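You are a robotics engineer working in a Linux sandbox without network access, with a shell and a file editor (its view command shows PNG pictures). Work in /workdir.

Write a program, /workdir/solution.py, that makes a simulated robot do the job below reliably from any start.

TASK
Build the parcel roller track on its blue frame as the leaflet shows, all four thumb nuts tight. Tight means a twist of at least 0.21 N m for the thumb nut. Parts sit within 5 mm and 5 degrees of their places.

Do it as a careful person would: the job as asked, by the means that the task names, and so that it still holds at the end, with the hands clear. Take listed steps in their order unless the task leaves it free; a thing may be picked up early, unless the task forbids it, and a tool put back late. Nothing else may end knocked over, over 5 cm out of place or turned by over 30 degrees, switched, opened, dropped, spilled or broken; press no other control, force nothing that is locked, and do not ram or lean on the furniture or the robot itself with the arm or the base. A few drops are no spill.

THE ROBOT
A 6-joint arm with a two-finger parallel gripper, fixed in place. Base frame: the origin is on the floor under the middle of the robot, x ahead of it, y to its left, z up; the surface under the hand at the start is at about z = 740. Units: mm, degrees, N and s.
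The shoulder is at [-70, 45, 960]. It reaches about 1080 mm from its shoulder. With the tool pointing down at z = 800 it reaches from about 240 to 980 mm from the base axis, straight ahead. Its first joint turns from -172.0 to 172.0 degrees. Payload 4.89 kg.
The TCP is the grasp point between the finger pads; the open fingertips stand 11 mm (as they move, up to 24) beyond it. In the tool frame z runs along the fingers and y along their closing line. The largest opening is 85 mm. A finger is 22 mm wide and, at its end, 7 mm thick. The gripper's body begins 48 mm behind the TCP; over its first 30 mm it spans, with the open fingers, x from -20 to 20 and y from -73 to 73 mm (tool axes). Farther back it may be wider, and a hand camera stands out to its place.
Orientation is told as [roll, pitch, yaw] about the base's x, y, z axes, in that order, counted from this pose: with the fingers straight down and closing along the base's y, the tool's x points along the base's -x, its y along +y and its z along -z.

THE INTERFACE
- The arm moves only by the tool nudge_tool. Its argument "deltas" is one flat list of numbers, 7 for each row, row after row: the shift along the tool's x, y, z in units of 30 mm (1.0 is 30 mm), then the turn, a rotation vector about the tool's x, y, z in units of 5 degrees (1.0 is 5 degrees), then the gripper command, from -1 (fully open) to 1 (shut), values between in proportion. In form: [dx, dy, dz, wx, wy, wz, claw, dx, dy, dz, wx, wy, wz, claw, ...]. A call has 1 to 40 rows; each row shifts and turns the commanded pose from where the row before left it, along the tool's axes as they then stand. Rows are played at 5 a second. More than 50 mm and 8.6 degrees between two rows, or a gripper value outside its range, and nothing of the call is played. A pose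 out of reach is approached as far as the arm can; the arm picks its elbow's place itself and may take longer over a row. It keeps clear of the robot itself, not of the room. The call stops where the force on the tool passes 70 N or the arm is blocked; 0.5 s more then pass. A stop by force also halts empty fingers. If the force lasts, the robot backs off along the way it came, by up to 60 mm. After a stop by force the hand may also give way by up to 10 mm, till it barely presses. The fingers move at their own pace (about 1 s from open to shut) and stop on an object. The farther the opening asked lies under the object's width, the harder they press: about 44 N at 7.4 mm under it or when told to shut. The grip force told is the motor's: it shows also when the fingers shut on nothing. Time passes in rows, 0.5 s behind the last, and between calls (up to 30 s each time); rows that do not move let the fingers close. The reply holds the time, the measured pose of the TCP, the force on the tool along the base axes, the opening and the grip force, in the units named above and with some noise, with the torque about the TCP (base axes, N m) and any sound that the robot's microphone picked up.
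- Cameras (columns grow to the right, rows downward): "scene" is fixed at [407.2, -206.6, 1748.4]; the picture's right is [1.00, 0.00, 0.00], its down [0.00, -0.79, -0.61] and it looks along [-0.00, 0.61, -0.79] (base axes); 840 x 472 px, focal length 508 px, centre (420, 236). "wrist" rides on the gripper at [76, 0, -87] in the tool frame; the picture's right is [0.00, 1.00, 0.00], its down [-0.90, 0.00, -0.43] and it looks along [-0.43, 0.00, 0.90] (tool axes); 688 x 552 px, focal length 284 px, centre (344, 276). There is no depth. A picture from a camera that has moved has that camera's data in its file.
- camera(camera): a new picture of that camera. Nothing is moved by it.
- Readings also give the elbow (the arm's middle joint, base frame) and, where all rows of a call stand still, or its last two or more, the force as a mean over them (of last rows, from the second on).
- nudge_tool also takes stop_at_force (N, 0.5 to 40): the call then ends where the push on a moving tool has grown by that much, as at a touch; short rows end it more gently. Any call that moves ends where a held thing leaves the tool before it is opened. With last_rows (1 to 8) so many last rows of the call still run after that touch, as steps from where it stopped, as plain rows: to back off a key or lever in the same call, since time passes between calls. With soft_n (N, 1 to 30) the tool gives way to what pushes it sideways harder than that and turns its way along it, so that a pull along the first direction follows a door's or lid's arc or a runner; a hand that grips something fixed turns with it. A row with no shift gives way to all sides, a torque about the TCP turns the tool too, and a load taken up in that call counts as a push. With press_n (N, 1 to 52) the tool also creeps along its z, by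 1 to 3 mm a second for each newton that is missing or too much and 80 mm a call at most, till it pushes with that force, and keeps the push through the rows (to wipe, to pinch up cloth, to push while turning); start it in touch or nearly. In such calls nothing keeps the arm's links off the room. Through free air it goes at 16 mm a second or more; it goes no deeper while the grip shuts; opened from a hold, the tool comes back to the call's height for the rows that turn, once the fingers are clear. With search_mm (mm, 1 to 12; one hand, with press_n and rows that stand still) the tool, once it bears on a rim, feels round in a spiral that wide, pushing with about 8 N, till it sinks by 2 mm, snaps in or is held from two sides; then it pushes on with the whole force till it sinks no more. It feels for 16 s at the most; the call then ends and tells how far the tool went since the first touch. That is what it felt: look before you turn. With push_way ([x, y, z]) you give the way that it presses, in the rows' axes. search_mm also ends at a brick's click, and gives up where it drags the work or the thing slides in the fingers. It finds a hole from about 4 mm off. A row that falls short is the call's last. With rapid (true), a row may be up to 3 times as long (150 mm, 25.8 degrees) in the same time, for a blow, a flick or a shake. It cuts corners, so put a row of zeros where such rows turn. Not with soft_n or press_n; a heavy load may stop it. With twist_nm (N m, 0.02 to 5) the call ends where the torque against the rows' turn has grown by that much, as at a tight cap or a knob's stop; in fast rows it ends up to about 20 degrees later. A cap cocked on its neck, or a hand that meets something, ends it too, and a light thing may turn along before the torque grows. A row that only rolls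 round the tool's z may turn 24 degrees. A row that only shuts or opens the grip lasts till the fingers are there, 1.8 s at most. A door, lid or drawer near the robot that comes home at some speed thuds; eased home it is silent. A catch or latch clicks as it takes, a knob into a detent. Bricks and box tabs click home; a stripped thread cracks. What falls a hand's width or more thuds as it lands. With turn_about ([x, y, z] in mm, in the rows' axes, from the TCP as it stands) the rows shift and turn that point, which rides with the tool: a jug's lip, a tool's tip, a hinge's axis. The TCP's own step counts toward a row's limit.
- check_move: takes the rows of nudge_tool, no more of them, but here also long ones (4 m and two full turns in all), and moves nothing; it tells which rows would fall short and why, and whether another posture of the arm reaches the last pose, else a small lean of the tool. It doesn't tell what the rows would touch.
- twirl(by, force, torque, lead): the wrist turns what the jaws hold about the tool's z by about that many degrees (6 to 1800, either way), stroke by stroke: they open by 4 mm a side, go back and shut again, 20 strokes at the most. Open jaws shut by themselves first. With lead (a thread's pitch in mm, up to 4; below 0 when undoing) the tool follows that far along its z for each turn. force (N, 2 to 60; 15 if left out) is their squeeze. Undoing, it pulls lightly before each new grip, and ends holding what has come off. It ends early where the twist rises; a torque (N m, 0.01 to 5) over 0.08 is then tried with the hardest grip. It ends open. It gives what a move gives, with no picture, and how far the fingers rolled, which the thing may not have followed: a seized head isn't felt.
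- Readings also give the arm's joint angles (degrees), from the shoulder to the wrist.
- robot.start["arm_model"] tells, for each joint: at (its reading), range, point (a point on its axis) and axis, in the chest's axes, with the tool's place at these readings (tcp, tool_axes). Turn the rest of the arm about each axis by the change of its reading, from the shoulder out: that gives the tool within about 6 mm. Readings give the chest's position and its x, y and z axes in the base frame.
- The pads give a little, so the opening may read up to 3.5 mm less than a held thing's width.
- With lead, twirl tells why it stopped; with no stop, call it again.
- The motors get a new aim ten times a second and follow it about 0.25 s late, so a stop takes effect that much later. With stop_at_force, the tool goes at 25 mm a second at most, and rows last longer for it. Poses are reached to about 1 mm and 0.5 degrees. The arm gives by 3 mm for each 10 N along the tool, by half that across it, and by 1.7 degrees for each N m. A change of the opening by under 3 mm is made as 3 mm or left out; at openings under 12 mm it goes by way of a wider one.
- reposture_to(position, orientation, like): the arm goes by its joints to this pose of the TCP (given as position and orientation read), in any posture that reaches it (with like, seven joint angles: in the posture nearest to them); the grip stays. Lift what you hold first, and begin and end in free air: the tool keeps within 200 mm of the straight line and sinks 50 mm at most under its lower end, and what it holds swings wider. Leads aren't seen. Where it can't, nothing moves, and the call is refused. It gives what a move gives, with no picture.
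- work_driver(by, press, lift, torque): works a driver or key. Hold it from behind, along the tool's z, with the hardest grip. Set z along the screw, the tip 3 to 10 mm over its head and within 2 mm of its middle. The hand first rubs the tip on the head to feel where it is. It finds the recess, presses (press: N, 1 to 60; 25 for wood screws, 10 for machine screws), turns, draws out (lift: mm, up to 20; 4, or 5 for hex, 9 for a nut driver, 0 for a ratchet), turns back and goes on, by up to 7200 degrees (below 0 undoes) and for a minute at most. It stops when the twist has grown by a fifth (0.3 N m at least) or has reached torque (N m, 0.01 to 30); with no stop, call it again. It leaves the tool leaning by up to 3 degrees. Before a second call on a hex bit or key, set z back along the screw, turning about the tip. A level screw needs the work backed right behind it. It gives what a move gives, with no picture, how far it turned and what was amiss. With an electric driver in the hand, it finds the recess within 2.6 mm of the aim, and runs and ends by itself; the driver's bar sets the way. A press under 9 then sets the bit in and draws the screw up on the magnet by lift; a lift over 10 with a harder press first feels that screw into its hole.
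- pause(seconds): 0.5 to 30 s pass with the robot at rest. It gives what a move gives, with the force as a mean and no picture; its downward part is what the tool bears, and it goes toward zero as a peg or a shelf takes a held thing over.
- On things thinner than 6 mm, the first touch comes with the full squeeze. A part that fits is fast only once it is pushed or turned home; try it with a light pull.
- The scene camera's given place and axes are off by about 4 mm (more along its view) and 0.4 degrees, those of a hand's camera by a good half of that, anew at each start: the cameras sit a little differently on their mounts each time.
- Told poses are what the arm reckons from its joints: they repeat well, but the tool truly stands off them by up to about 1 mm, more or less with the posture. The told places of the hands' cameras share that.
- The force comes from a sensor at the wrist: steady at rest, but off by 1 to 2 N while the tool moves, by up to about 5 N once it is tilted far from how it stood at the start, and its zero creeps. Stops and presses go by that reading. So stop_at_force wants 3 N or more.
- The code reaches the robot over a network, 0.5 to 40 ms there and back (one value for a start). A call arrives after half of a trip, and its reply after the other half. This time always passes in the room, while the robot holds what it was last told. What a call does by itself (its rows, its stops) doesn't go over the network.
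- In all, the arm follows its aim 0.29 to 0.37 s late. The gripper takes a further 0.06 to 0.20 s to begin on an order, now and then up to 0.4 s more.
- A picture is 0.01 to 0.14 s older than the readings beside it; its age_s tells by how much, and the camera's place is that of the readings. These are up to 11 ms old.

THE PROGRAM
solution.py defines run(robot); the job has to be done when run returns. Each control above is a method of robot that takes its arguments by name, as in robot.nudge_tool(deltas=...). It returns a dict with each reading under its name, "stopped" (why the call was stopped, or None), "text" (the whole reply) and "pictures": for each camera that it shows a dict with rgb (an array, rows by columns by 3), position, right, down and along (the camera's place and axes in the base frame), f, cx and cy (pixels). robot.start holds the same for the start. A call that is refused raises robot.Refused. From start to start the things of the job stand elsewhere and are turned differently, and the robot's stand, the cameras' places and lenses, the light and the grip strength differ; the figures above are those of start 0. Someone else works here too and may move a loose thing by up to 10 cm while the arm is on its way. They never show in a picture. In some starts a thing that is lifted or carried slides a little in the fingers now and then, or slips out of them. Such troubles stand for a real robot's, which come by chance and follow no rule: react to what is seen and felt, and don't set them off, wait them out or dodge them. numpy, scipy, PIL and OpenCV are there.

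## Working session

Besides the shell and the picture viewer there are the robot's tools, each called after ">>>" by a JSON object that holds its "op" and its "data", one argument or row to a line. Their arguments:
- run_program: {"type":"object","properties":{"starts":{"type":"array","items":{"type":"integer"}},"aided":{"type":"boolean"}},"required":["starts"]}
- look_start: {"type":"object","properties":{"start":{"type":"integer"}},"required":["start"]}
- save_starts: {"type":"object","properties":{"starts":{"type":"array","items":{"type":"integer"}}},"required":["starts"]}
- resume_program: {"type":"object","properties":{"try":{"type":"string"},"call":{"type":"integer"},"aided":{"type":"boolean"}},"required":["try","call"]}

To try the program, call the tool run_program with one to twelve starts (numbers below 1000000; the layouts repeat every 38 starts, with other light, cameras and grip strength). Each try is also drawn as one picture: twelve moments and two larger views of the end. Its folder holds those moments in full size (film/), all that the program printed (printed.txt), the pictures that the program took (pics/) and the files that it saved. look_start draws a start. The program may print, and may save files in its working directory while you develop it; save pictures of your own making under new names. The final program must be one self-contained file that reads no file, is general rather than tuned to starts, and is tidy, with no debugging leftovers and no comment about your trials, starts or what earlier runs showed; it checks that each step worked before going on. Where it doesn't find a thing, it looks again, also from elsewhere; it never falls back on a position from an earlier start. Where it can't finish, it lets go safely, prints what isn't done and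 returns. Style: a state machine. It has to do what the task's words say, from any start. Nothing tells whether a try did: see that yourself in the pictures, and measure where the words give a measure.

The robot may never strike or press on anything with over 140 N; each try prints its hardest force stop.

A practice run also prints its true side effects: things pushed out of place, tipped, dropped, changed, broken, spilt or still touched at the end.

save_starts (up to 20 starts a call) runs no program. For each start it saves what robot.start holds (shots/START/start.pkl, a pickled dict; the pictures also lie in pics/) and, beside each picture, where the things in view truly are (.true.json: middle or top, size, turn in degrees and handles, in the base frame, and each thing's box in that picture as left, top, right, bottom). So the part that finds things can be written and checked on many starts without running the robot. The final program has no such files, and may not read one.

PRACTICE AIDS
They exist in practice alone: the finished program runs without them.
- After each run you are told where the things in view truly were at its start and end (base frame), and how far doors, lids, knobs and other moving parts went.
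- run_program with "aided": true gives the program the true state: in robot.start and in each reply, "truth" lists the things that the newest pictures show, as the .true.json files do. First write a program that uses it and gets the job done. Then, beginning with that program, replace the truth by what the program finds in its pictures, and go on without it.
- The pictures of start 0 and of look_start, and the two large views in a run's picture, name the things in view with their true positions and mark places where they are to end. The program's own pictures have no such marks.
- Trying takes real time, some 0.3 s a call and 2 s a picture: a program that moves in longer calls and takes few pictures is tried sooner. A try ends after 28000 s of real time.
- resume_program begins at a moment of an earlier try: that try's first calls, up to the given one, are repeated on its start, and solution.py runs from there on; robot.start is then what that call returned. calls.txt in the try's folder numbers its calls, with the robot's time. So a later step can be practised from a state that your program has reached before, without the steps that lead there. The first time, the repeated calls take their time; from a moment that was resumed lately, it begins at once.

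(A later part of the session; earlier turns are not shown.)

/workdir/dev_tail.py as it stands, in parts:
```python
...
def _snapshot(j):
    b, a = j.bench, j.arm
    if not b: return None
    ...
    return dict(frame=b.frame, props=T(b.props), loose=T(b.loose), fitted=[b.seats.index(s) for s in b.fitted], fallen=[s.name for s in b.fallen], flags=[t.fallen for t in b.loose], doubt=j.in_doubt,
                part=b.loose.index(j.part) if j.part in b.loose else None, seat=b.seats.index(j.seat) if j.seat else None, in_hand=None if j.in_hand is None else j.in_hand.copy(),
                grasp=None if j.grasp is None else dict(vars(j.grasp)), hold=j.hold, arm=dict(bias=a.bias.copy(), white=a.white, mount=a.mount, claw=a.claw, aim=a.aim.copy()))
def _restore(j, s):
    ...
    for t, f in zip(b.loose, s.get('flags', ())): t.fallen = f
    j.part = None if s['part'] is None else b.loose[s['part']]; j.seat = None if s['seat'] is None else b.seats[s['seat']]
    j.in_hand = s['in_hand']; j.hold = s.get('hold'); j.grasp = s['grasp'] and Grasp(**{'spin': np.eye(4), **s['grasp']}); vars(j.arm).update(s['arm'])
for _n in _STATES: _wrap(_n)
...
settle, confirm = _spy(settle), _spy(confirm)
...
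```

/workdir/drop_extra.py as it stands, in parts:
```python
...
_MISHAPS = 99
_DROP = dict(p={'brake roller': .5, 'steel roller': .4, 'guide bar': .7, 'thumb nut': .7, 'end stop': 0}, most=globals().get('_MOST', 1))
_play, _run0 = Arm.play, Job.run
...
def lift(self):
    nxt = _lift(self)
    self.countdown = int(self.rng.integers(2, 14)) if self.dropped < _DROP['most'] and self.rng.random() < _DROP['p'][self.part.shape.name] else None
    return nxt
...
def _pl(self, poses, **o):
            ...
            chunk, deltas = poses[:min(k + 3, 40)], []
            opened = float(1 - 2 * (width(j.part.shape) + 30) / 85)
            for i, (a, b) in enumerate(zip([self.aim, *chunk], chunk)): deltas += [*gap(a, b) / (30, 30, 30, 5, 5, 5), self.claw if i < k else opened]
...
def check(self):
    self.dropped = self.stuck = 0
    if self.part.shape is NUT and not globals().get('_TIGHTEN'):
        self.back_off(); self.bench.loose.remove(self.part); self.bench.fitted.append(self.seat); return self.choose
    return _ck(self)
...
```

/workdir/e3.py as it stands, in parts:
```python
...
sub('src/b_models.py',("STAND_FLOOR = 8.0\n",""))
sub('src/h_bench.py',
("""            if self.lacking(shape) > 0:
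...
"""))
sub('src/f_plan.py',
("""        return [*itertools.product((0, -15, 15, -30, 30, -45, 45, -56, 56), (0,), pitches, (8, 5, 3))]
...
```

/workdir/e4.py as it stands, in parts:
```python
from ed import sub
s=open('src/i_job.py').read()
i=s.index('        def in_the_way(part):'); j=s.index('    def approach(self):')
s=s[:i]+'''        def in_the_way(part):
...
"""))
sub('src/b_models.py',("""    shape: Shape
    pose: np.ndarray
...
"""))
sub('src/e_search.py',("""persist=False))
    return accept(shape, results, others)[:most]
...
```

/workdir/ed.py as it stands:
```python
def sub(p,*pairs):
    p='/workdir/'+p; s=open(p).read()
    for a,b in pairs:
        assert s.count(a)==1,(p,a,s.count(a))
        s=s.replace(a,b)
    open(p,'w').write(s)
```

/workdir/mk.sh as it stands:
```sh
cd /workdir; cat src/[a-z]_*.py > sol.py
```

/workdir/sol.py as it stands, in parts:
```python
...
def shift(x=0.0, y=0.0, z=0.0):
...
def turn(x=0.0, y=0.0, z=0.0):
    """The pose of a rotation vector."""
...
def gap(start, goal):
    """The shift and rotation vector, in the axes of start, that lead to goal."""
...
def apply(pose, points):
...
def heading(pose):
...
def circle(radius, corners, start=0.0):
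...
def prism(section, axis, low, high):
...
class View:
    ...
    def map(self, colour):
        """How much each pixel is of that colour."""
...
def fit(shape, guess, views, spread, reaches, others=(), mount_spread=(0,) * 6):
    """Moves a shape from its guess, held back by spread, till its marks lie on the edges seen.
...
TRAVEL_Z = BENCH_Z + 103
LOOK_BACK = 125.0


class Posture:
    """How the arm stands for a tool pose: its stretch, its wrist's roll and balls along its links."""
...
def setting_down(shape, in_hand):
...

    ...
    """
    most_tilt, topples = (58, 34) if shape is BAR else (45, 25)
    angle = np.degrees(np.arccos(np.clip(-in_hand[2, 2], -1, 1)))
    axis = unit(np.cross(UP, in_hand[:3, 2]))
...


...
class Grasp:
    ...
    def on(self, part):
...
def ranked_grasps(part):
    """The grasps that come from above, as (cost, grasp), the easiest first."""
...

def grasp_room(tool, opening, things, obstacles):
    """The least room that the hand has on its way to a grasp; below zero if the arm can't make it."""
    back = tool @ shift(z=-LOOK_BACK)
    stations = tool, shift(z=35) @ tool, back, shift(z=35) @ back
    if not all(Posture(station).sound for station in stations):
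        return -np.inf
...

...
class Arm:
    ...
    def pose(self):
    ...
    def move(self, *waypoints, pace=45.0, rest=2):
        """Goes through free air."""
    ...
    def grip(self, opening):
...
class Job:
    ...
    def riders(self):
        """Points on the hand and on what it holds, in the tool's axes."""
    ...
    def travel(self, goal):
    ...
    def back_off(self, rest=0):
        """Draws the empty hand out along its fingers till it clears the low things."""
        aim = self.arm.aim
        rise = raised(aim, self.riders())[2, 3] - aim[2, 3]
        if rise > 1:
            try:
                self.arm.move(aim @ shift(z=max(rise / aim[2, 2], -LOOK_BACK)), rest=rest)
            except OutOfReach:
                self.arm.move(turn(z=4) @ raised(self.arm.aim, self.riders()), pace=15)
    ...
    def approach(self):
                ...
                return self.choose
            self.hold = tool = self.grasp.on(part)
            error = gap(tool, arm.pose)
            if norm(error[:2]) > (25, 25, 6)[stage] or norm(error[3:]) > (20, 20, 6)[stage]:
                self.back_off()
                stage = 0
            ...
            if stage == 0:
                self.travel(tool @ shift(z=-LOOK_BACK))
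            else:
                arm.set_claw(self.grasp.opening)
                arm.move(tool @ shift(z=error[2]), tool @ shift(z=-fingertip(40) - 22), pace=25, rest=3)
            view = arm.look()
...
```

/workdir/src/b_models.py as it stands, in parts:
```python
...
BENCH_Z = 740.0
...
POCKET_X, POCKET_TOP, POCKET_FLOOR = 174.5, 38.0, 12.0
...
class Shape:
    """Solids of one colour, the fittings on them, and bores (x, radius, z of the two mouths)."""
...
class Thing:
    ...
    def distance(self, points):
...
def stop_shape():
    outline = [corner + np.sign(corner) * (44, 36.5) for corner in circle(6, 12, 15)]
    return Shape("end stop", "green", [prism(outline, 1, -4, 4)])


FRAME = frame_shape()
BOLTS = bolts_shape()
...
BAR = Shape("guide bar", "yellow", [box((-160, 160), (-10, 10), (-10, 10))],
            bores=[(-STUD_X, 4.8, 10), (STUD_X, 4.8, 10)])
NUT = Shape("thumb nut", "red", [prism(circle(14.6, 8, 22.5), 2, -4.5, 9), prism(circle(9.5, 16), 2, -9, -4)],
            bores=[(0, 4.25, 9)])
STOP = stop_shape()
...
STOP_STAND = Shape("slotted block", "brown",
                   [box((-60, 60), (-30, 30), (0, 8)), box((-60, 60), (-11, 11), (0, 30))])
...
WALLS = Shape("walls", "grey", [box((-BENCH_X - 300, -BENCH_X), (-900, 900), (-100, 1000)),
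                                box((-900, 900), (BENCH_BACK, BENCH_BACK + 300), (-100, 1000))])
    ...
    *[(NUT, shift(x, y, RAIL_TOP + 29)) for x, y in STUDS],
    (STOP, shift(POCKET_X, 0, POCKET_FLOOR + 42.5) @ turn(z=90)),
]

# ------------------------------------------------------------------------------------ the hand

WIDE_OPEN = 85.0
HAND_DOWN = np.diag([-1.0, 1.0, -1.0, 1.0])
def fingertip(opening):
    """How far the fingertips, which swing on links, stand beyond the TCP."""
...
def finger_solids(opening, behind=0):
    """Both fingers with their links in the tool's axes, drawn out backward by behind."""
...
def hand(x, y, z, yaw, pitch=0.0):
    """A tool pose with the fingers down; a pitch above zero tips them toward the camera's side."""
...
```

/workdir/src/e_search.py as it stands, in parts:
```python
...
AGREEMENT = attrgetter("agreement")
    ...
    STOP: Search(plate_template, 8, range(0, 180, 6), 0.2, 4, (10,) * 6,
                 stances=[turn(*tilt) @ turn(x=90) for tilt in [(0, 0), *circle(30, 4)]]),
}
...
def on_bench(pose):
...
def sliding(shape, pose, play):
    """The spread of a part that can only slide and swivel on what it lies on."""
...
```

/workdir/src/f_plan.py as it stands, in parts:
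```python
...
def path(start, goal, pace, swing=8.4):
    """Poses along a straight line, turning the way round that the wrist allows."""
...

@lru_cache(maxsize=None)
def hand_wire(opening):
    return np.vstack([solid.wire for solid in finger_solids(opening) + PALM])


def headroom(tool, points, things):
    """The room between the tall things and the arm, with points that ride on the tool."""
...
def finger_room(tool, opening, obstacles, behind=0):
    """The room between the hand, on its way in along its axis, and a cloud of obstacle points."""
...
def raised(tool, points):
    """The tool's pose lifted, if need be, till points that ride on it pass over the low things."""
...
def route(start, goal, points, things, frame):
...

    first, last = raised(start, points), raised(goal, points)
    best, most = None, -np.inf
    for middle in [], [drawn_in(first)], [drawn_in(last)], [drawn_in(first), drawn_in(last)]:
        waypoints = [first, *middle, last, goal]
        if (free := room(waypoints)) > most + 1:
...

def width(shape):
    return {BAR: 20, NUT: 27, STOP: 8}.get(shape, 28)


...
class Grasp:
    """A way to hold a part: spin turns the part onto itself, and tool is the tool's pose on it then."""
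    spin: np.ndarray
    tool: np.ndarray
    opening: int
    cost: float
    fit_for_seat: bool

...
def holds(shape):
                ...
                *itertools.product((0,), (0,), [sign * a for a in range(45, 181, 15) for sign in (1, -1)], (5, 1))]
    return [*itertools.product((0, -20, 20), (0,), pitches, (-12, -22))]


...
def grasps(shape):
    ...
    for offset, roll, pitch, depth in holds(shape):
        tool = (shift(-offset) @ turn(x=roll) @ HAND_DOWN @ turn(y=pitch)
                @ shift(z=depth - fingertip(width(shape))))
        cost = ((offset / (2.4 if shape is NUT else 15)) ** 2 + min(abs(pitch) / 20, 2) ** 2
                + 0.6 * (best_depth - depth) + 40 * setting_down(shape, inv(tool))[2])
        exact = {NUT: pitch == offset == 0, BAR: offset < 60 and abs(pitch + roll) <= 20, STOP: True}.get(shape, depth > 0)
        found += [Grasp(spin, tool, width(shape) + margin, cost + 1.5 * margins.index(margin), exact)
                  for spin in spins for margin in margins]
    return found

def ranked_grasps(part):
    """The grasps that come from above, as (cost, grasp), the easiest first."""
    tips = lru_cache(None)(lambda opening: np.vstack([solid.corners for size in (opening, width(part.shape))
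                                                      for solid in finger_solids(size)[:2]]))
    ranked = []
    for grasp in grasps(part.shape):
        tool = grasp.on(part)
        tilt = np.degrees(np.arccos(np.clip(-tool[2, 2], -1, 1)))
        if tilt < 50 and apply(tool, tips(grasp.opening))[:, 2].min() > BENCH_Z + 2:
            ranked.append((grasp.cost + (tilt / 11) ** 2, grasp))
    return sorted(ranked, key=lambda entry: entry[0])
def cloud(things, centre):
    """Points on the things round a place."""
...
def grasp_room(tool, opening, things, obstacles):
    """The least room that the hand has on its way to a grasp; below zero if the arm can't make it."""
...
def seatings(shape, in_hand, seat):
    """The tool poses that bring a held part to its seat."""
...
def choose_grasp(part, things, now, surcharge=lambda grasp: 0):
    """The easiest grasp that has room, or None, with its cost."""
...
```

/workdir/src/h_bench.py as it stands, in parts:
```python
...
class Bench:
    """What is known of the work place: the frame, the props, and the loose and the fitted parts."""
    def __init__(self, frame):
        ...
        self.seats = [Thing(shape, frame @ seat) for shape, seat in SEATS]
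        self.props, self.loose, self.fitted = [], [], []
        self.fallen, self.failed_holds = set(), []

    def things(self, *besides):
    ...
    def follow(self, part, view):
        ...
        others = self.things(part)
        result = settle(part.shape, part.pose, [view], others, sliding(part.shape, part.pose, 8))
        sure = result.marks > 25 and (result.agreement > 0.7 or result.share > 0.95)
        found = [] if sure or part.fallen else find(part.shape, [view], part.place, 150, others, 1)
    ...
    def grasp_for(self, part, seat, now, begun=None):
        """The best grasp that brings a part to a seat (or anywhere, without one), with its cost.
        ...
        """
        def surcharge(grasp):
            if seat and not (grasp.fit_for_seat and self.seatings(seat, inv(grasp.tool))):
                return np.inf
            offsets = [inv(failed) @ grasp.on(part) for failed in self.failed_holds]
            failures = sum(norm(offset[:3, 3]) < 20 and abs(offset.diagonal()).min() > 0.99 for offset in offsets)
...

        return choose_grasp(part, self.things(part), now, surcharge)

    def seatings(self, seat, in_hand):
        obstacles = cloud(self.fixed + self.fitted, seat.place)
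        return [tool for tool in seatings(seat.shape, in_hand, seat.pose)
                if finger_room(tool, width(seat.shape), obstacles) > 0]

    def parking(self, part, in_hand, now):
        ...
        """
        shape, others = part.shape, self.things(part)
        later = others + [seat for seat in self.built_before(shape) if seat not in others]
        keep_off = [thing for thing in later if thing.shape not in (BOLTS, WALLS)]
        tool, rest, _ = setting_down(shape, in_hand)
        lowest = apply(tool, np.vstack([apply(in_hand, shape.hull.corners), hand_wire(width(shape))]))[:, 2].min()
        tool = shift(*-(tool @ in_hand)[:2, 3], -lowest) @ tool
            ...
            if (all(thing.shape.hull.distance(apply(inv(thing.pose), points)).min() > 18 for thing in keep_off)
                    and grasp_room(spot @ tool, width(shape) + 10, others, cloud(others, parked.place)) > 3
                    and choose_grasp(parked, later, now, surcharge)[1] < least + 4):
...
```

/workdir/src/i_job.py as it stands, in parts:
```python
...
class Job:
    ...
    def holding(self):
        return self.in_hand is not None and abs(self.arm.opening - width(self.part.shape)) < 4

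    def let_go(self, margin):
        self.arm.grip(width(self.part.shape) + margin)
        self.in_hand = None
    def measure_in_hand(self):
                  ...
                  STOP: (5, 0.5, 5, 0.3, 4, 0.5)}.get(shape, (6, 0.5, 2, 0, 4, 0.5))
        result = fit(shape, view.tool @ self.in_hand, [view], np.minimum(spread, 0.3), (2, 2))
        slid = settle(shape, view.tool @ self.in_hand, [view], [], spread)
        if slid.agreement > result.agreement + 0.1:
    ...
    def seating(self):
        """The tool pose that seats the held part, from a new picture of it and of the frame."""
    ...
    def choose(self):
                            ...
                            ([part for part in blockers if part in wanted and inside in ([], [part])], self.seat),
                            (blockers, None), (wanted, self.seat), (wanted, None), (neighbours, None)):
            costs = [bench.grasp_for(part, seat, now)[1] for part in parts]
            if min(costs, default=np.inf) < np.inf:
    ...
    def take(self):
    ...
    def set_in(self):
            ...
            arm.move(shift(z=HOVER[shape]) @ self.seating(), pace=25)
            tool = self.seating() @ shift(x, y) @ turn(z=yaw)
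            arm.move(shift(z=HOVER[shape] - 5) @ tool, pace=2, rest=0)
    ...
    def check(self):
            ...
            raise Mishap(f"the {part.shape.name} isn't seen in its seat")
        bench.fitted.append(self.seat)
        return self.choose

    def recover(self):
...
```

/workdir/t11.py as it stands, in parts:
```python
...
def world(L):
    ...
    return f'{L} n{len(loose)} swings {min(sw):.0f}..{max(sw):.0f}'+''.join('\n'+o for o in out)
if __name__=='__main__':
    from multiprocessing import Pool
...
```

View /workdir/v/s.png

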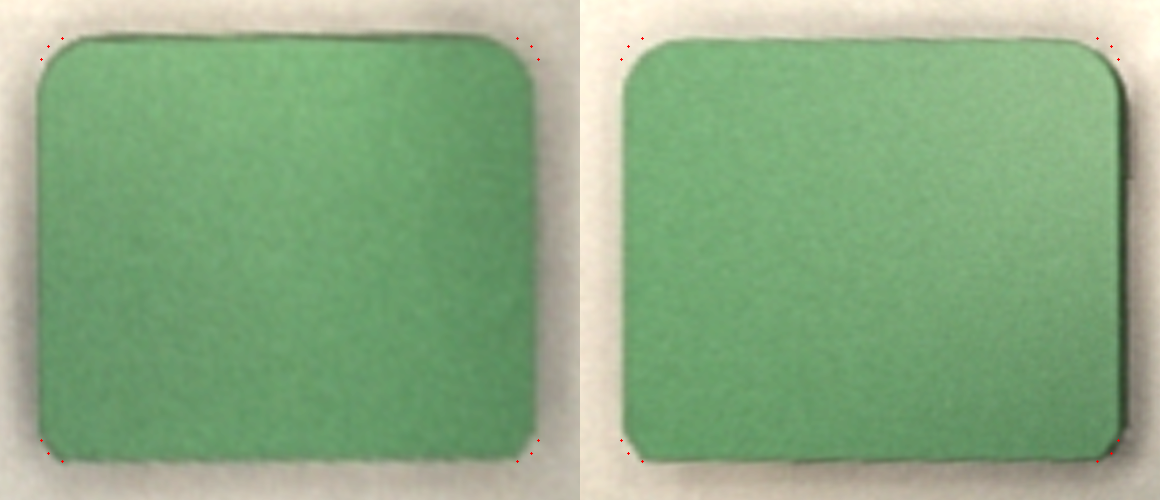

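```bash
cd /workdir; rm dev_extra.py; python3 - <<'EOF'
from ed import sub
sub('src/b_models.py',
("""    outline = [corner + np.sign(corner) * (44, 36.5) for corner in circle(6, 12, 15)]
    return Shape("end stop", "green", [prism(outline, 1, -4, 4)])
""","""    top = [corner + (38 * np.sign(corner[0]), 30.5) for corner in circle(12.1, 20, 9)[:10]]
    foot = [(-50, -37), (-45, -42.5), (45, -42.5), (50, -37)]
    return Shape("end stop", "green", [prism(top + foot, 1, -4, 4)])
"""),
("""turn(z=90)),
]
""","""turn(z=90)),
]
# An end stop that lay flat is first stood on end in its pocket, where it can be gripped anew.
STOPOVERS = [shift(POCKET_X, 0, POCKET_FLOOR + 50) @ turn(z=90) @ turn(y=pitch) for pitch in (90, -90)]
"""))
sub('src/f_plan.py',
("""    first, last = raised(start, points), raised(goal, points)
""","""    first, last = raised(start, points), raised(goal, points)
    sag = shift(z=max(raised(pose, points)[2, 3] - pose[2, 3] for pose in path(first, last, 50, 15)))
    first, last = sag @ first, sag @ last
"""),
('''def width(shape):
    return {BAR: 20, NUT: 27, STOP: 8}.get(shape, 28)
''','''def width(shape, in_hand):
    """How wide a part is between the fingers."""
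    return {BAR: 20, NUT: 27, STOP: 85 if abs(in_hand[1, 2]) > 0.7 else 8}.get(shape, 28)
'''),
("""    tool: np.ndarray
    opening: int
""","""    tool: np.ndarray
    width: int
    opening: int
"""),
("""    return [*itertools.product((0, -20, 20), (0,), pitches, (-12, -22))]
""","""    return [*itertools.product((0, -20, 20), (0,), pitches, (-12, -22)),
            *itertools.product((0,), (0,), (45, -45, 90, -90, 135, -135, 180), (-26,)),
            *itertools.product((-25, -10, 5), (-90, 90), (45,), (-8.3,)),
            *itertools.product((-25, -10), (-90, 90), (30,), (-4.2,))]
"""),
("""        tool = (shift(-offset) @ turn(x=roll) @ HAND_DOWN @ turn(y=pitch)
                @ shift(z=depth - fingertip(width(shape))))
""","""        tool = shift(-offset) @ turn(x=roll) @ HAND_DOWN @ turn(y=pitch)
        across = width(shape, inv(tool))
        tool = tool @ shift(z=depth - fingertip(across))
"""),
("0.6 * (best_depth - depth)","0.6 * abs(best_depth - depth)"),
("""        found += [Grasp(spin, tool, width(shape) + margin, cost + 1.5 * margins.index(margin), exact)
                  for spin in spins for margin in margins]
""","""        openings = sorted({min(across + margin, WIDE_OPEN) for margin in margins}, reverse=True)
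        found += [Grasp(spin, tool, across, opening, cost + 1.5 * rank, exact)
                  for spin in spins for rank, opening in enumerate(openings)]
"""),
("""    tips = lru_cache(None)(lambda opening: np.vstack([solid.corners for size in (opening, width(part.shape))
                                                      for solid in finger_solids(size)[:2]]))
    ranked = []
""","""    ranked = []
"""),
("""        if tilt < 50 and apply(tool, tips(grasp.opening))[:, 2].min() > BENCH_Z + 2:
""","""        if tilt < 50 and apply(tool, pad_corners(grasp.opening, grasp.width))[:, 2].min() > BENCH_Z + 2:
"""),
('''def headroom(tool''','''@lru_cache(maxsize=None)
def pad_corners(*openings):
    return np.vstack([solid.corners for opening in openings for solid in finger_solids(opening)[:2]])


def headroom(tool'''))
sub('src/b_models.py',("WIDE_OPEN = 85.0","WIDE_OPEN = 85"))
sub('src/e_search.py',
("stances=[turn(*tilt) @ turn(x=90) for tilt in [(0, 0), *circle(30, 4)]]),","stances=[turn(x=-90), *(turn(*tilt) @ turn(x=90) for tilt in [(0, 0), *circle(30, 4)])]),"))
sub('src/h_bench.py',
("""        self.props, self.loose, self.fitted = [], [], []
""","""        self.stopovers = [Thing(STOP, frame @ pose) for pose in STOPOVERS]
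        self.props, self.loose, self.fitted = [], [], []
"""),
("""        result = settle(part.shape, part.pose, [view], others, sliding(part.shape, part.pose, 8))
""","""        starts = [part.pose, part.pose @ turn(x=180)] if part.fallen and part.shape in (NUT, STOP) else [part.pose]
        result = max((settle(part.shape, start, [view], others, sliding(part.shape, start, 8)) for start in starts),
                     key=AGREEMENT)
"""),
("""        obstacles = cloud(self.fixed + self.fitted, seat.place)
        return [tool for tool in seatings(seat.shape, in_hand, seat.pose)
                if finger_room(tool, width(seat.shape), obstacles) > 0]
""","""        things, across = self.fixed + self.props + self.fitted, width(seat.shape, in_hand)
        obstacles = cloud(things, seat.place)
        return [tool for tool in seatings(seat.shape, in_hand, seat.pose)
                if finger_room(tool, across, obstacles) > 0 and headroom(tool, hand_wire(across), things) > 5]

    def useful_stopovers(self, seat, now):
        \"\"\"The stopovers from which the end stop can be brought to its seat.\"\"\"
        return [stopover for stopover in self.stopovers
                if seat.shape is STOP and self.grasp_for(stopover, seat, now)[0]]
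"""),
("""        shape, others = part.shape, self.things(part)
""","""        shape, others, across = part.shape, self.things(part), width(part.shape, in_hand)
"""),
("hand_wire(width(shape))]))","hand_wire(across)]))"),
("grasp_room(spot @ tool, width(shape) + 10,","grasp_room(spot @ tool, min(across + 10, WIDE_OPEN),"),
("""        return choose_grasp(part, self.things(part), now, surcharge)
""","""        same = self.loose if part in self.stopovers else [part]
        return choose_grasp(part, self.things(*same), now, surcharge)
"""))
sub('src/i_job.py',
("abs(self.arm.opening - width(self.part.shape)) < 4","abs(self.arm.opening - width(self.part.shape, self.in_hand)) < 4"),
("self.arm.grip(width(self.part.shape) + margin)","self.arm.grip(width(self.part.shape, self.in_hand) + margin)"),
("""        result = fit(shape, view.tool @ self.in_hand, [view], np.minimum(spread, 0.3), (2, 2))
""","""        if abs(self.in_hand[1, 2]) > 0.7:
            spread = np.take(spread, (0, 2, 1, 3, 5, 4))
        result = fit(shape, view.tool @ self.in_hand, [view], np.minimum(spread, 0.3), (2, 2))
"""),
("""                            (blockers, None), (wanted, self.seat), (wanted, None), (neighbours, None)):
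""","""                            *((blockers, stopover) for stopover in bench.useful_stopovers(self.seat, now)),
                            (blockers, None), (wanted, self.seat), (wanted, None), (neighbours, None)):
"""),
("tool = self.seating() @ shift(x, y) @ turn(z=yaw)","tool = self.seating() @ self.in_hand @ shift(x, y) @ turn(z=yaw) @ inv(self.in_hand)"),
("""        bench.fitted.append(self.seat)
        return self.choose
""","""        if self.seat in bench.stopovers:
            bench.loose.append(Thing(STOP, pose, fallen=True))
        else:
            bench.fitted.append(self.seat)
        return self.choose
"""))
EOF
sed -i "s/j.seat = None if s\['seat'\] is None else b.seats\[s\['seat'\]\]/j.seat = None if s['seat'] is None else (b.seats + b.stopovers)[s['seat']]/; s/seat=b.seats.index(j.seat)/seat=(b.seats + b.stopovers).index(j.seat)/; s/Grasp(\*\*{'spin': np.eye(4), /Grasp(**{'spin': np.eye(4), 'width': 0, /" dev_tail.py; sed -i 's/width(j.part.shape) + 30/min(85, width(j.part.shape, j.in_hand) + 30)/' drop_extra.py; sh mk.sh; grep -n "width(" src/*.py | cut -c1-150
cat > t28.py <<'EOF'
# feasibility of the flat-stop recovery over the layouts
from t11 import *
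def one(L):
    F,fixed,loose=world(L); b=Bench(F); b.props=[t for t in fixed if t.shape not in (FRAME,BOLTS,WALLS)]; b.fitted=b.seats[:-1]
    st=[p for p in loose if p.shape is STOP][0]; now=F@hand(0,0,200,90); rng=np.random.default_rng(L)
    if not any(t.shape is STOP_STAND for t in b.props): b.props.append(Thing(STOP_STAND,on_bench(st.pose)))
    use=b.useful_stopovers(b.seats[-1],now); res=''
    for k in range(10):
        for _ in range(100):
            f=rng.random(); c=f*st.place+(1-f)*b.seats[-1].place+rng.normal(size=3)*45
            p=Thing(STOP,shift(*c[:2],744)@turn(z=rng.random()*360)@turn(x=90*rng.choice((-1,1))),True)
            if all(t.distance(p.skin)>1 for t in b.things() if t.shape is not WALLS): break
        b.loose=[p]
        res+='Y' if any(b.grasp_for(p,s,now)[0] for s in use) else 'g' if b.grasp_for(p,None,now)[0] else '-'
    return f'{L} {[b.stopovers.index(u) for u in use]} {res}'
if __name__=='__main__':
    from multiprocessing import Pool
    R=Pool(2).map(one,range(38)); print(' | '.join(R)); s=''.join(r.split()[-1] for r in R); print({c:s.count(c) for c in 'Yg-'})
EOF
time OMP_NUM_THREADS=1 python3 t28.py
```

```text
src/f_plan.py:100:def width(shape, in_hand):
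src/f_plan.py:162:        across = width(shape, inv(tool))
src/h_bench.py:118:        things, across = self.fixed + self.props + self.fitted, width(seat.shape, in_hand)
src/h_bench.py:133:        shape, others, across = part.shape, self.things(part), width(part.shape, in_hand)
src/i_job.py:87:        return self.in_hand is not None and abs(self.arm.opening - width(self.part.shape, self.in_hand)) < 4
src/i_job.py:90:        self.arm.grip(width(self.part.shape, self.in_hand) + margin)
0 [1] YYYYYYYYYY | 1 [0] YYYgYYgYYY | 2 [] ggg-ggggg- | 3 [1] Y-YgYYY-YY | 4 [0] YYYggYYYYY | 5 [0] YY-YYYY-Yg | 6 [1] YY-YYYYY-g | 7 [0] YYYgYYgY-g | 8 [] g-ggg-gggg | 9 [1] YgYYYYgYY- | 10 [0] YYY-Y-YYYY | 11 [0] Y-YYYgYYYY | 12 [1] YYYYYYYYY- | 13 [1] YYYY-YYYgY | 14 [1] YY-gYg-YYY | 15 [0] Y-YYYgYYYg | 16 [0, 1] YYYYYYYYYY | 17 [0] YgYYYYYYYY | 18 [1] YYgYYYYYYY | 19 [0] -gYYgY--Y- | 20 [0, 1] YYYYYYYYY- | 21 [] -g-g-g-g-- | 22 [1] Y-YYYYYYYY | 23 [] ggggggg-gg | 24 [1] YY-YYYYYYY | 25 [1] YYYYY-YYYY | 26 [0] Y-YYYYYYY- | 27 [1] YYYYYYYYYY | 28 [1] YY-YYYYgYY | 29 [0] YYYYY-YYYY | 30 [1] YYYYYYYgYY | 31 [0] YYYYYYYYYY | 32 [0] YYYYYYYYYY | 33 [0] YYYYYYYgYY | 34 [0] YYYYYYYYYY | 35 [1] YYYYYYYYYY | 36 [1] YgYYYgY-YY | 37 [1] YYYggYYYYY
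{'Y': 282, 'g': 58, '-': 40}
real	0m33.180s
user	0m56.625s
sys	0m1.257s
```

```bash
cd /workdir; cat > t29.py <<'EOF'
from t11 import *
for L in 2,8,21,23:
    F,fixed,loose=world(L); b=Bench(F); b.props=[t for t in fixed if t.shape not in (FRAME,BOLTS,WALLS)]; b.fitted=b.seats[:-1]
    print(L,F[:2,3].round(),round(heading(F)))
    for so in b.stopovers:
        for c,g in ranked_grasps(so):
            if g.opening>25 and g.opening<40 and 30<np.degrees(np.arccos(-g.tool[2,2]))<70:
                t=g.on(so); P=[Posture(x) for x in (t,t@shift(z=-125))]
                print('  ',b.stopovers.index(so),[(round(p.span),round(p.radius),round(p.swing),round(p.roll)) for p in P],'room',round(grasp_room(t,g.opening,b.things(),cloud(b.things(),so.place)),1) ,'seat',len(seatings(STOP,inv(g.tool),b.seats[-1].pose)),len(b.seatings(b.seats[-1],inv(g.tool))))
EOF
python3 t29.py
```

```text
2 [490. 172.] -90
   0 [(564, 637, -12, 171), (674, 725, -11, 172)] room -inf seat 1 1
   0 [(564, 637, -12, -9), (674, 725, -11, -8)] room 12.0 seat 0 0
   1 [(101, 223, -38, -29), (154, 135, -85, -83)] room -inf seat 1 1
   1 [(101, 223, -38, 151), (154, 135, -85, 97)] room -inf seat 0 0
8 [ 400. -440.] -135
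   0 [(720, 797, -73, 160), (823, 882, -70, 162)] room -inf seat 2 2
   0 [(720, 797, -73, -20), (823, 882, -70, -18)] room -inf seat 2 2
   1 [(315, 423, -99, -44), (256, 355, -111, -58)] room -inf seat 2 2
   1 [(315, 423, -99, 136), (256, 355, -111, 122)] room -inf seat 2 2
21 [ 328. -506.] -135
   0 [(749, 828, -79, 155), (848, 910, -76, 157)] room -inf seat 1 1
   0 [(749, 828, -79, -25), (848, 910, -76, -23)] room -inf seat 1 1
   1 [(374, 483, -106, -52), (327, 426, -117, -65)] room -inf seat 1 1
   1 [(374, 483, -106, 128), (327, 426, -117, 115)] room -inf seat 1 1
23 [370. 616.] -45
   0 [(790, 863, 39, 176), (895, 951, 39, 176)] room -inf seat 0 0
   0 [(790, 863, 39, -4), (895, 951, 39, -4)] room -inf seat 1 1
   1 [(359, 450, 33, -9), (273, 362, 30, -11)] room 12.0 seat 0 0
   1 [(359, 450, 33, 171), (273, 362, 30, 169)] room -inf seat 1 1
```

```bash
cd /workdir; python3 - <<'EOF'
from ed import sub
sub('src/f_plan.py',
("LOOK_BACK = 125.0\n","DRAW_BACK = 46.0\n"),
("""    back = tool @ shift(z=-LOOK_BACK)
    stations = tool, shift(z=35) @ tool, back, shift(z=35) @ back
""","""    stations = tool, shift(z=35) @ tool, *lookouts(tool), shift(z=25) @ lookouts(tool)[0]
"""),
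('''def grasp_room(''','''def lookouts(tool):
    """The far and the near pose from which the hand looks at what it is about to take."""
    near = tool @ shift(z=-DRAW_BACK)
    return shift(z=80) @ near, near


def grasp_room('''),
("""    most_tilt, topples = (58, 34) if shape is BAR else (45, 25)
""","""    if width(shape, in_hand) == WIDE_OPEN:
        rest = turn(x=-90 * np.sign(in_hand[2, 1]))
        return rest @ inv(shift(*-in_hand[:3, 3]) @ in_hand), rest, 0
    most_tilt, topples = (58, 34) if shape is BAR else (45, 25)
"""),
("(45, -45, 90, -90, 135, -135, 180), (-26,))","(42, -42, 52, -52, 90, -90, 135, -135, 180), (-26,))"))
sub('src/i_job.py',
('''        """Draws the empty hand out along its fingers till it clears the low things."""
        aim = self.arm.aim
        rise = raised(aim, self.riders())[2, 3] - aim[2, 3]
        if rise > 1:
            try:
                self.arm.move(aim @ shift(z=max(rise / aim[2, 2], -LOOK_BACK)), rest=rest)
''','''        """Draws the empty hand out along its fingers, and lifts it till it clears the low things."""
        aim = self.arm.aim
        rise = raised(aim, self.riders())[2, 3] - aim[2, 3]
        if rise > 1:
            drawn = aim @ shift(z=max(rise / aim[2, 2], -DRAW_BACK))
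            try:
                self.arm.move(drawn, raised(drawn, self.riders()), rest=rest)
'''),
("""            self.hold = tool = self.grasp.on(part)
            error = gap(tool, arm.pose)
            if norm(error[:2]) > (25, 25, 6)[stage] or norm(error[3:]) > (20, 20, 6)[stage]:
""","""            self.hold = self.grasp.on(part)
            far, near = lookouts(self.hold)
            error = gap(near if stage == 2 else far, arm.pose)
            if norm(error[:2]) > (25, 25, 6)[stage] or norm(error[3:]) > (20, 20, 6)[stage]:
"""),
("self.travel(tool @ shift(z=-LOOK_BACK))","self.travel(far)"),
("arm.move(tool @ shift(z=error[2]), tool @ shift(z=-fingertip(40) - 22), pace=25, rest=3)","arm.move(far, near, pace=25, rest=3)"))
EOF
sh mk.sh; python3 -c "
from sol import *
print(fingertip(40)+22)"; grep -n LOOK_BACK src/*;  OMP_NUM_THREADS=1 python3 t28.py
```

```text
44.693446652187006
0 [0, 1] YYYYYYYYYY | 1 [0, 1] YYYYYYYYYY | 2 [] ggg-ggggg- | 3 [0, 1] Y-YYYYY-YY | 4 [0, 1] YYYYYYYYYY | 5 [0, 1] YY-YYYY-YY | 6 [0, 1] YY-YYYYY-Y | 7 [0] YYYYYYgY-Y | 8 [0, 1] YYYYY-YYYY | 9 [0, 1] YYYYYYYYY- | 10 [0, 1] YYY-Y-YYYY | 11 [0, 1] Y-YYYYYYYY | 12 [0, 1] YYYYYYYYYY | 13 [0, 1] YYYY-YYYYY | 14 [0, 1] YY-YYY-YYY | 15 [0, 1] YYYYYYYYYY | 16 [0, 1] YYYYYYYYYY | 17 [0, 1] YYYYYYYYYY | 18 [0, 1] YYYYYYYYYY | 19 [0, 1] -YYYYY--Y- | 20 [0, 1] YYYYYYYYYY | 21 [0] YY-g-YYYYg | 22 [0, 1] YYYYYYYYYY | 23 [1] YYYYYYY-YY | 24 [0, 1] YYYYYYYYYY | 25 [0, 1] YYYYY-YYYY | 26 [0, 1] Y-YYYYYYY- | 27 [1] YYYYYYYYYY | 28 [0, 1] YY-YYYYYYY | 29 [0, 1] YYYYY-YYYY | 30 [0, 1] YYYYYYYYYY | 31 [0, 1] YYYYYYYYYY | 32 [0, 1] YYYYYYYYYY | 33 [0, 1] YYYYYYYYYY | 34 [0, 1] YYYYYYYYYY | 35 [0, 1] YYYYYYYYYY | 36 [0, 1] YYYYYYYYYY | 37 [0, 1] YYYYYYYYYY
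{'Y': 340, 'g': 11, '-': 29}
```

```bash
cd /workdir; python3 - <<'EOF'
from ed import sub
sub('src/h_bench.py',
("""
        def surcharge(grasp):
            return 0 if grasp.fit_for_seat >= easiest.fit_for_seat else np.inf
""","""        stopovers = self.useful_stopovers(self.seats[-1], now) if across == WIDE_OPEN else []

        def surcharge(grasp):
            leads_on = not stopovers or any(self.seatings(stopover, inv(grasp.tool)) for stopover in stopovers)
            return 0 if leads_on and grasp.fit_for_seat >= easiest.fit_for_seat else np.inf
"""))
sub('drop_extra.py',("p={'brake roller': .5, 'steel roller': .4, 'guide bar': .7, 'thumb nut': .7, 'end stop': 0}","p=globals().get('_P', {'brake roller': .5, 'steel roller': .4, 'guide bar': .7, 'thumb nut': .7, 'end stop': 1})"),
("    self.dropped = self.stuck = 0\n    if self.part.shape is NUT","    self.stuck = 0; self.dropped = 9 * (self.part.shape is STOP)\n    if self.part.shape is NUT"),
("self.rng.integers(2, 14)","self.rng.integers(1, 12)"))
EOF
(echo "_SIM_LIMIT = 2000; _P = {'brake roller': 0, 'steel roller': 0, 'guide bar': 0, 'thumb nut': .25, 'end stop': 1}"; cat drop_extra.py) > dev_extra.py; python3 mkdev.py
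```

```text
['approach', 'calibrate', 'carry', 'check', 'choose', 'find_frame', 'finish', 'lift', 'park', 'recover', 'set_in', 'start_thread', 'survey', 'take', 'tighten'] None
```

>>> {"op": "run_program", "data": {
  "starts": [4,6,8,12,19,30]
}}

```text
start 4: the program ran to its end; ended at 812 s after 489 calls; force stops 0; side effects: none; picture: runs/035_start4/film.png
truly, at the start (base frame, mm): steel roller middle [788.0, 453.0, 757.0], turned 93.0 degrees; steel roller middle [476.0, 549.0, 763.0], turned -8.0 degrees; steel roller middle [571.0, 535.0, 763.0], turned -8.0 degrees; brake roller middle [597.0, 130.0, 754.0], turned 21.0 degrees; steel roller middle [523.0, 542.0, 763.0], turned -8.0 degrees; steel roller middle [618.0, 528.0, 763.0], turned -8.0 degrees; brake roller middle [429.0, 556.0, 763.0], turned -8.0 degrees; guide bar middle [585.0, -90.0, 750.0], turned 5.0 degrees; guide bar middle [582.0, -142.0, 750.0], turned 0.0 degrees; end stop middle [655.0, -219.0, 790.0], turned -105.0 degrees; thumb nut middle [507.0, -255.0, 749.0], turned 173.0 degrees; thumb nut middle [583.0, -304.0, 749.0], turned 133.0 degrees; thumb nut middle [841.0, -150.0, 749.0], turned -7.0 degrees; thumb nut middle [784.0, -310.0, 749.0], turned -63.0 degrees; slotted block middle [655.0, -219.0, 755.0], turned -105.0 degrees; red tape gun middle [584.0, -646.0, 769.0], turned 10.0 degrees
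truly, at the end (base frame, mm): steel roller middle [591.0, 267.0, 775.0], turned 90.0 degrees; steel roller middle [590.0, 313.0, 775.0], turned -90.0 degrees; steel roller middle [591.0, 129.0, 775.0], turned -90.0 degrees; brake roller middle [591.0, 175.0, 775.0], turned -90.0 degrees; steel roller middle [590.0, 221.0, 775.0], turned -90.0 degrees; steel roller middle [591.0, 83.0, 775.0], turned -90.0 degrees; brake roller middle [590.0, 37.0, 775.0], turned -90.0 degrees; guide bar middle [678.0, 175.0, 795.0], turned 90.0 degrees; guide bar middle [502.0, 175.0, 795.0], turned 90.0 degrees; end stop middle [589.0, 1.0, 794.0], turned -90.0 degrees; thumb nut middle [502.0, 290.0, 821.0], turned 127.0 degrees; thumb nut middle [678.0, 290.0, 821.0], turned 37.0 degrees; thumb nut middle [502.0, 60.0, 821.0], turned -53.0 degrees; thumb nut middle [678.0, 60.0, 821.0], turned -98.0 degrees; leaflet middle [906.0, 201.0, 873.0], turned -86.0 degrees; roller cradle middle [571.0, 535.0, 754.0], turned -8.0 degrees
The track is built and its four thumb nuts are tight.
END sim 812s real 638s cpu 108 calls 489 pics 162

start 6: the program ran to its end; ended at 714 s after 453 calls; force stops 0; side effects: none; picture: runs/035_start6/film.png
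truly, at the start (base frame, mm): steel roller middle [279.0, 925.0, 754.0], turned 78.0 degrees; steel roller middle [84.0, 632.0, 763.0], turned 43.0 degrees; steel roller middle [154.0, 698.0, 763.0], turned 43.0 degrees; brake roller middle [432.0, 468.0, 754.0], turned -105.0 degrees; steel roller middle [119.0, 665.0, 763.0], turned 43.0 degrees; steel roller middle [188.0, 730.0, 763.0], turned 43.0 degrees; brake roller middle [49.0, 599.0, 763.0], turned 43.0 degrees; guide bar middle [567.0, 322.0, 750.0], turned 46.0 degrees; guide bar middle [598.0, 293.0, 750.0], turned 45.0 degrees; end stop middle [727.0, 301.0, 790.0], turned -37.0 degrees; thumb nut middle [364.0, 266.0, 749.0], turned 19.0 degrees; thumb nut middle [855.0, 301.0, 749.0], turned 4.0 degrees; thumb nut middle [263.0, 436.0, 749.0], turned 20.0 degrees; thumb nut middle [566.0, 162.0, 749.0], turned 57.0 degrees; slotted block middle [727.0, 301.0, 755.0], turned -37.0 degrees
truly, at the end (base frame, mm): steel roller middle [465.0, 441.0, 775.0], turned 135.0 degrees; steel roller middle [302.0, 603.0, 775.0], turned -45.0 degrees; steel roller middle [368.0, 539.0, 775.0], turned -45.0 degrees; brake roller middle [399.0, 506.0, 775.0], turned 135.0 degrees; steel roller middle [335.0, 571.0, 775.0], turned -45.0 degrees; steel roller middle [433.0, 474.0, 775.0], turned -45.0 degrees; brake roller middle [497.0, 409.0, 775.0], turned -45.0 degrees; guide bar middle [462.0, 568.0, 795.0], turned 135.0 degrees; guide bar middle [338.0, 444.0, 795.0], turned 135.0 degrees; end stop middle [649.0, 414.0, 744.0], turned 66.0 degrees; thumb nut middle [543.0, 486.0, 821.0], turned 38.0 degrees; thumb nut middle [380.0, 649.0, 821.0], turned -97.0 degrees; thumb nut middle [419.0, 362.0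, 821.0], turned -97.0 degrees; thumb nut middle [256.0, 525.0, 821.0], turned -8.0 degrees; leaflet middle [665.0, 659.0, 873.0], turned -44.0 degrees; roller cradle middle [154.0, 698.0, 754.0], turned 43.0 degrees
carry: stopped in row 10: the held thing left the tool; the commanded pose is now 
choose: no end stop can be taken
choose: no end stop can be taken
choose: no end stop can be taken
Not fitted: end stop
END sim 714s real 579s cpu 86 calls 453 pics 156

start 8: the program ran to its end; ended at 1009 s after 618 calls; force stops 0; side effects: none; picture: runs/035_start8/film.png
truly, at the start (base frame, mm): steel roller middle [802.0, -379.0, 754.0], turned 121.0 degrees; steel roller middle [462.0, -91.0, 754.0], turned 138.0 degrees; steel roller middle [622.0, -198.0, 763.0], turned -45.0 degrees; brake roller middle [690.0, -266.0, 763.0], turned -45.0 degrees; steel roller middle [472.0, -379.0, 759.0], turned 110.0 degrees; steel roller middle [656.0, -232.0, 763.0], turned -45.0 degrees; brake roller middle [521.0, -97.0, 763.0], turned -45.0 degrees; guide bar middle [247.0, -591.0, 750.0], turned 127.0 degrees; guide bar middle [187.0, -633.0, 750.0], turned -45.0 degrees; end stop middle [167.0, -725.0, 790.0], turned -107.0 degrees; thumb nut middle [-17.0, -628.0, 749.0], turned 124.0 degrees; thumb nut middle [231.0, -817.0, 749.0], turned -169.0 degrees; thumb nut middle [53.0, -654.0, 749.0], turned 162.0 degrees; thumb nut middle [19.0, -539.0, 749.0], turned 98.0 degrees; leaflet middle [600.0, -677.0, 873.0], turned -124.0 degrees
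truly, at the end (base frame, mm): steel roller middle [497.0, -337.0, 775.0], turned 45.0 degrees; steel roller middle [334.0, -500.0, 775.0], turned 45.0 degrees; steel roller middle [465.0, -370.0, 775.0], turned -135.0 degrees; brake roller middle [399.0, -434.0, 775.0], turned -135.0 degrees; steel roller middle [367.0, -467.0, 775.0], turned 45.0 degrees; steel roller middle [432.0, -403.0, 775.0], turned -135.0 degrees; brake roller middle [302.0, -532.0, 775.0], turned -135.0 degrees; guide bar middle [338.0, -373.0, 795.0], turned -135.0 degrees; guide bar middle [462.0, -498.0, 795.0], turned -135.0 degrees; end stop middle [277.0, -559.0, 794.0], turned -135.0 degrees; thumb nut middle [419.0, -291.0, 821.0], turned 82.0 degrees; thumb nut middle [256.0, -454.0, 821.0], turned -8.0 degrees; thumb nut middle [543.0, -416.0, 821.0], turned 127.0 degrees; thumb nut middle [380.0, -578.0, 821.0], turned -8.0 degrees; leaflet middle [600.0, -677.0, 873.0], turned -124.0 degrees; roller cradle middle [622.0, -198.0, 754.0], turned -45.0 degrees
The track is built and its four thumb nuts are tight.
END sim 1009s real 830s cpu 126 calls 618 pics 196

start 12: the program ran to its end; ended at 1099 s after 664 calls; force stops 0; side effects: none; picture: runs/035_start12/film.png
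truly, at the start (base frame, mm): steel roller middle [763.0, 466.0, 763.0], turned -2.0 degrees; steel roller middle [523.0, 474.0, 763.0], turned -2.0 degrees; steel roller middle [619.0, 471.0, 763.0], turned -2.0 degrees; brake roller middle [913.0, 508.0, 754.0], turned 6.0 degrees; steel roller middle [680.0, 143.0, 754.0], turned 168.0 degrees; steel roller middle [667.0, 469.0, 763.0], turned -2.0 degrees; brake roller middle [476.0, 475.0, 763.0], turned -2.0 degrees; guide bar middle [624.0, -126.0, 750.0], turned -3.0 degrees; guide bar middle [816.0, -195.0, 750.0], turned -173.0 degrees; end stop middle [653.0, -291.0, 790.0], turned -98.0 degrees; thumb nut middle [446.0, 111.0, 749.0], turned -127.0 degrees; thumb nut middle [499.0, -347.0, 749.0], turned 86.0 degrees; thumb nut middle [455.0, 183.0, 749.0], turned -2.0 degrees; thumb nut middle [634.0, -24.0, 749.0], turned -106.0 degrees; roller cradle middle [619.0, 471.0, 754.0], turned -2.0 degrees
truly, at the end (base frame, mm): steel roller middle [641.0, 79.0, 775.0], turned -90.0 degrees; steel roller middle [640.0, 263.0, 775.0], turned -90.0 degrees; steel roller middle [641.0, 217.0, 775.0], turned -90.0 degrees; brake roller middle [640.0, -13.0, 775.0], turned 90.0 degrees; steel roller middle [639.0, 33.0, 775.0], turned -90.0 degrees; steel roller middle [641.0, 171.0, 775.0], turned -90.0 degrees; brake roller middle [640.0, 125.0, 775.0], turned -90.0 degrees; guide bar middle [552.0, 125.0, 795.0], turned 90.0 degrees; guide bar middle [728.0, 125.0, 795.0], turned -90.0 degrees; end stop middle [639.0, -49.0, 794.0], turned -90.0 degrees; thumb nut middle [728.0, 240.0, 821.0], turned -97.0 degrees; thumb nut middle [728.0, 10.0, 821.0], turned 38.0 degrees; thumb nut middle [552.0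, 10.0, 821.0], turned 37.0 degrees; thumb nut middle [552.0, 240.0, 821.0], turned -143.0 degrees; leaflet middle [929.0, 107.0, 873.0], turned -93.0 degrees; roller cradle middle [619.0, 471.0, 754.0], turned -2.0 degrees
carry: stopped in row 14: the held thing left the tool; the commanded pose is now 
lift: stopped in row 8: the held thing left the tool; the commanded pose is now th
carry: stopped in row 9: the held thing left the tool; the commanded pose is now t
take: the fingers closed to 57 mm on the thumb nut
The track is built and its four thumb nuts are tight.
END sim 1099s real 919s cpu 146 calls 664 pics 216

start 19: the program ran to its end; ended at 762 s after 471 calls; force stops 0; side effects: none; picture: runs/035_start19/film.png
truly, at the start (base frame, mm): steel roller middle [778.0, -241.0, 763.0], turned -52.0 degrees; steel roller middle [630.0, -54.0, 763.0], turned -52.0 degrees; steel roller middle [689.0, -129.0, 763.0], turned -52.0 degrees; brake roller middle [749.0, -204.0, 763.0], turned -52.0 degrees; steel roller middle [659.0, -91.0, 763.0], turned -52.0 degrees; steel roller middle [719.0, -166.0, 763.0], turned -52.0 degrees; brake roller middle [600.0, -17.0, 763.0], turned -52.0 degrees; guide bar middle [218.0, -488.0, 750.0], turned 125.0 degrees; guide bar middle [284.0, -721.0, 750.0], turned -133.0 degrees; end stop middle [128.0, -566.0, 790.0], turned -127.0 degrees; thumb nut middle [12.0, -501.0, 749.0], turned -3.0 degrees; thumb nut middle [24.0, -601.0, 749.0], turned 69.0 degrees; thumb nut middle [452.0, -481.0, 749.0], turned 105.0 degrees; thumb nut middle [132.0, -747.0, 749.0], turned -161.0 degrees; roller cradle middle [689.0, -129.0, 754.0], turned -52.0 degrees
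truly, at the end (base frame, mm): steel roller middle [334.0, -429.0, 775.0], turned -135.0 degrees; steel roller middle [498.0, -267.0, 775.0], turned -135.0 degrees; steel roller middle [432.0, -332.0, 775.0], turned -135.0 degrees; brake roller middle [302.0, -461.0, 775.0], turned -135.0 degrees; steel roller middle [465.0, -300.0, 775.0], turned -135.0 degrees; steel roller middle [367.0, -396.0, 775.0], turned -135.0 degrees; brake roller middle [400.0, -364.0, 775.0], turned -135.0 degrees; guide bar middle [337.0, -303.0, 795.0], turned -135.0 degrees; guide bar middle [462.0, -427.0, 795.0], turned -135.0 degrees; end stop middle [93.0, -505.0, 744.0], turned 64.0 degrees; thumb nut middle [256.0, -383.0, 821.0], turned -7.0 degrees; thumb nut middle [380.0, -508.0, 821.0], turned 82.0 degrees; thumb nut middle [419.0, -221.0, 821.0], turned 38.0 degrees; thumb nut middle [543.0, -345.0, 821.0], turned -97.0 degrees; leaflet middle [621.0, -602.0, 873.0], turned -135.0 degrees; roller cradle middle [689.0, -129.0, 754.0], turned -52.0 degrees
take: the fingers closed to 25 mm on the end stop
choose: no end stop can be taken
choose: no end stop can be taken
Not fitted: end stop
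END sim 762s real 616s cpu 100 calls 471 pics 151

start 30: the program ran to its end; ended at 791 s after 489 calls; force stops 0; side effects: none; picture: runs/035_start30/film.png
truly, at the start (base frame, mm): steel roller middle [286.0, 852.0, 763.0], turned 46.0 degrees; steel roller middle [119.0, 681.0, 763.0], turned 46.0 degrees; steel roller middle [186.0, 749.0, 763.0], turned 46.0 degrees; brake roller middle [253.0, 817.0, 763.0], turned 46.0 degrees; steel roller middle [152.0, 715.0, 763.0], turned 46.0 degrees; steel roller middle [219.0, 783.0, 763.0], turned 46.0 degrees; brake roller middle [85.0, 647.0, 763.0], turned 46.0 degrees; guide bar middle [656.0, 342.0, 750.0], turned 46.0 degrees; guide bar middle [794.0, 376.0, 750.0], turned -133.0 degrees; end stop middle [734.0, 159.0, 790.0], turned -25.0 degrees; thumb nut middle [660.0, 459.0, 749.0], turned 44.0 degrees; thumb nut middle [350.0, 350.0, 749.0], turned -163.0 degrees; thumb nut middle [462.0, 465.0, 749.0], turned 146.0 degrees; thumb nut middle [560.0, 167.0, 749.0], turned -136.0 degrees; slotted block middle [734.0, 159.0, 755.0], turned -25.0 degrees
truly, at the end (base frame, mm): steel roller middle [500.0, 405.0, 775.0], turned -45.0 degrees; steel roller middle [338.0, 569.0, 775.0], turned -45.0 degrees; steel roller middle [403.0, 503.0, 775.0], turned -45.0 degrees; brake roller middle [532.0, 373.0, 775.0], turned -45.0 degrees; steel roller middle [370.0, 536.0, 775.0], turned -45.0 degrees; steel roller middle [467.0, 437.0, 775.0], turned -45.0 degrees; brake roller middle [434.0, 470.0, 775.0], turned -45.0 degrees; guide bar middle [497.0, 532.0, 795.0], turned 135.0 degrees; guide bar middle [373.0, 408.0, 795.0], turned -45.0 degrees; end stop middle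 [558.0, 346.0, 794.0], turned -45.0 degrees; thumb nut middle [578.0, 451.0, 821.0], turned -7.0 degrees; thumb nut middle [454.0, 327.0, 821.0], turned 82.0 degrees; thumb nut middle [291.0, 489.0, 821.0], turned 83.0 degrees; thumb nut middle [416.0, 614.0, 821.0], turned 37.0 degrees; leaflet middle [623.0, 710.0, 873.0], turned -40.0 degrees; roller cradle middle [186.0, 749.0, 754.0], turned 46.0 degrees
approach: the guide bar isn't where it was
carry: stopped in row 7: the held thing left the tool; the commanded pose is now t
The track is built and its four thumb nuts are tight.
END sim 791s real 604s cpu 103 calls 489 pics 159
```

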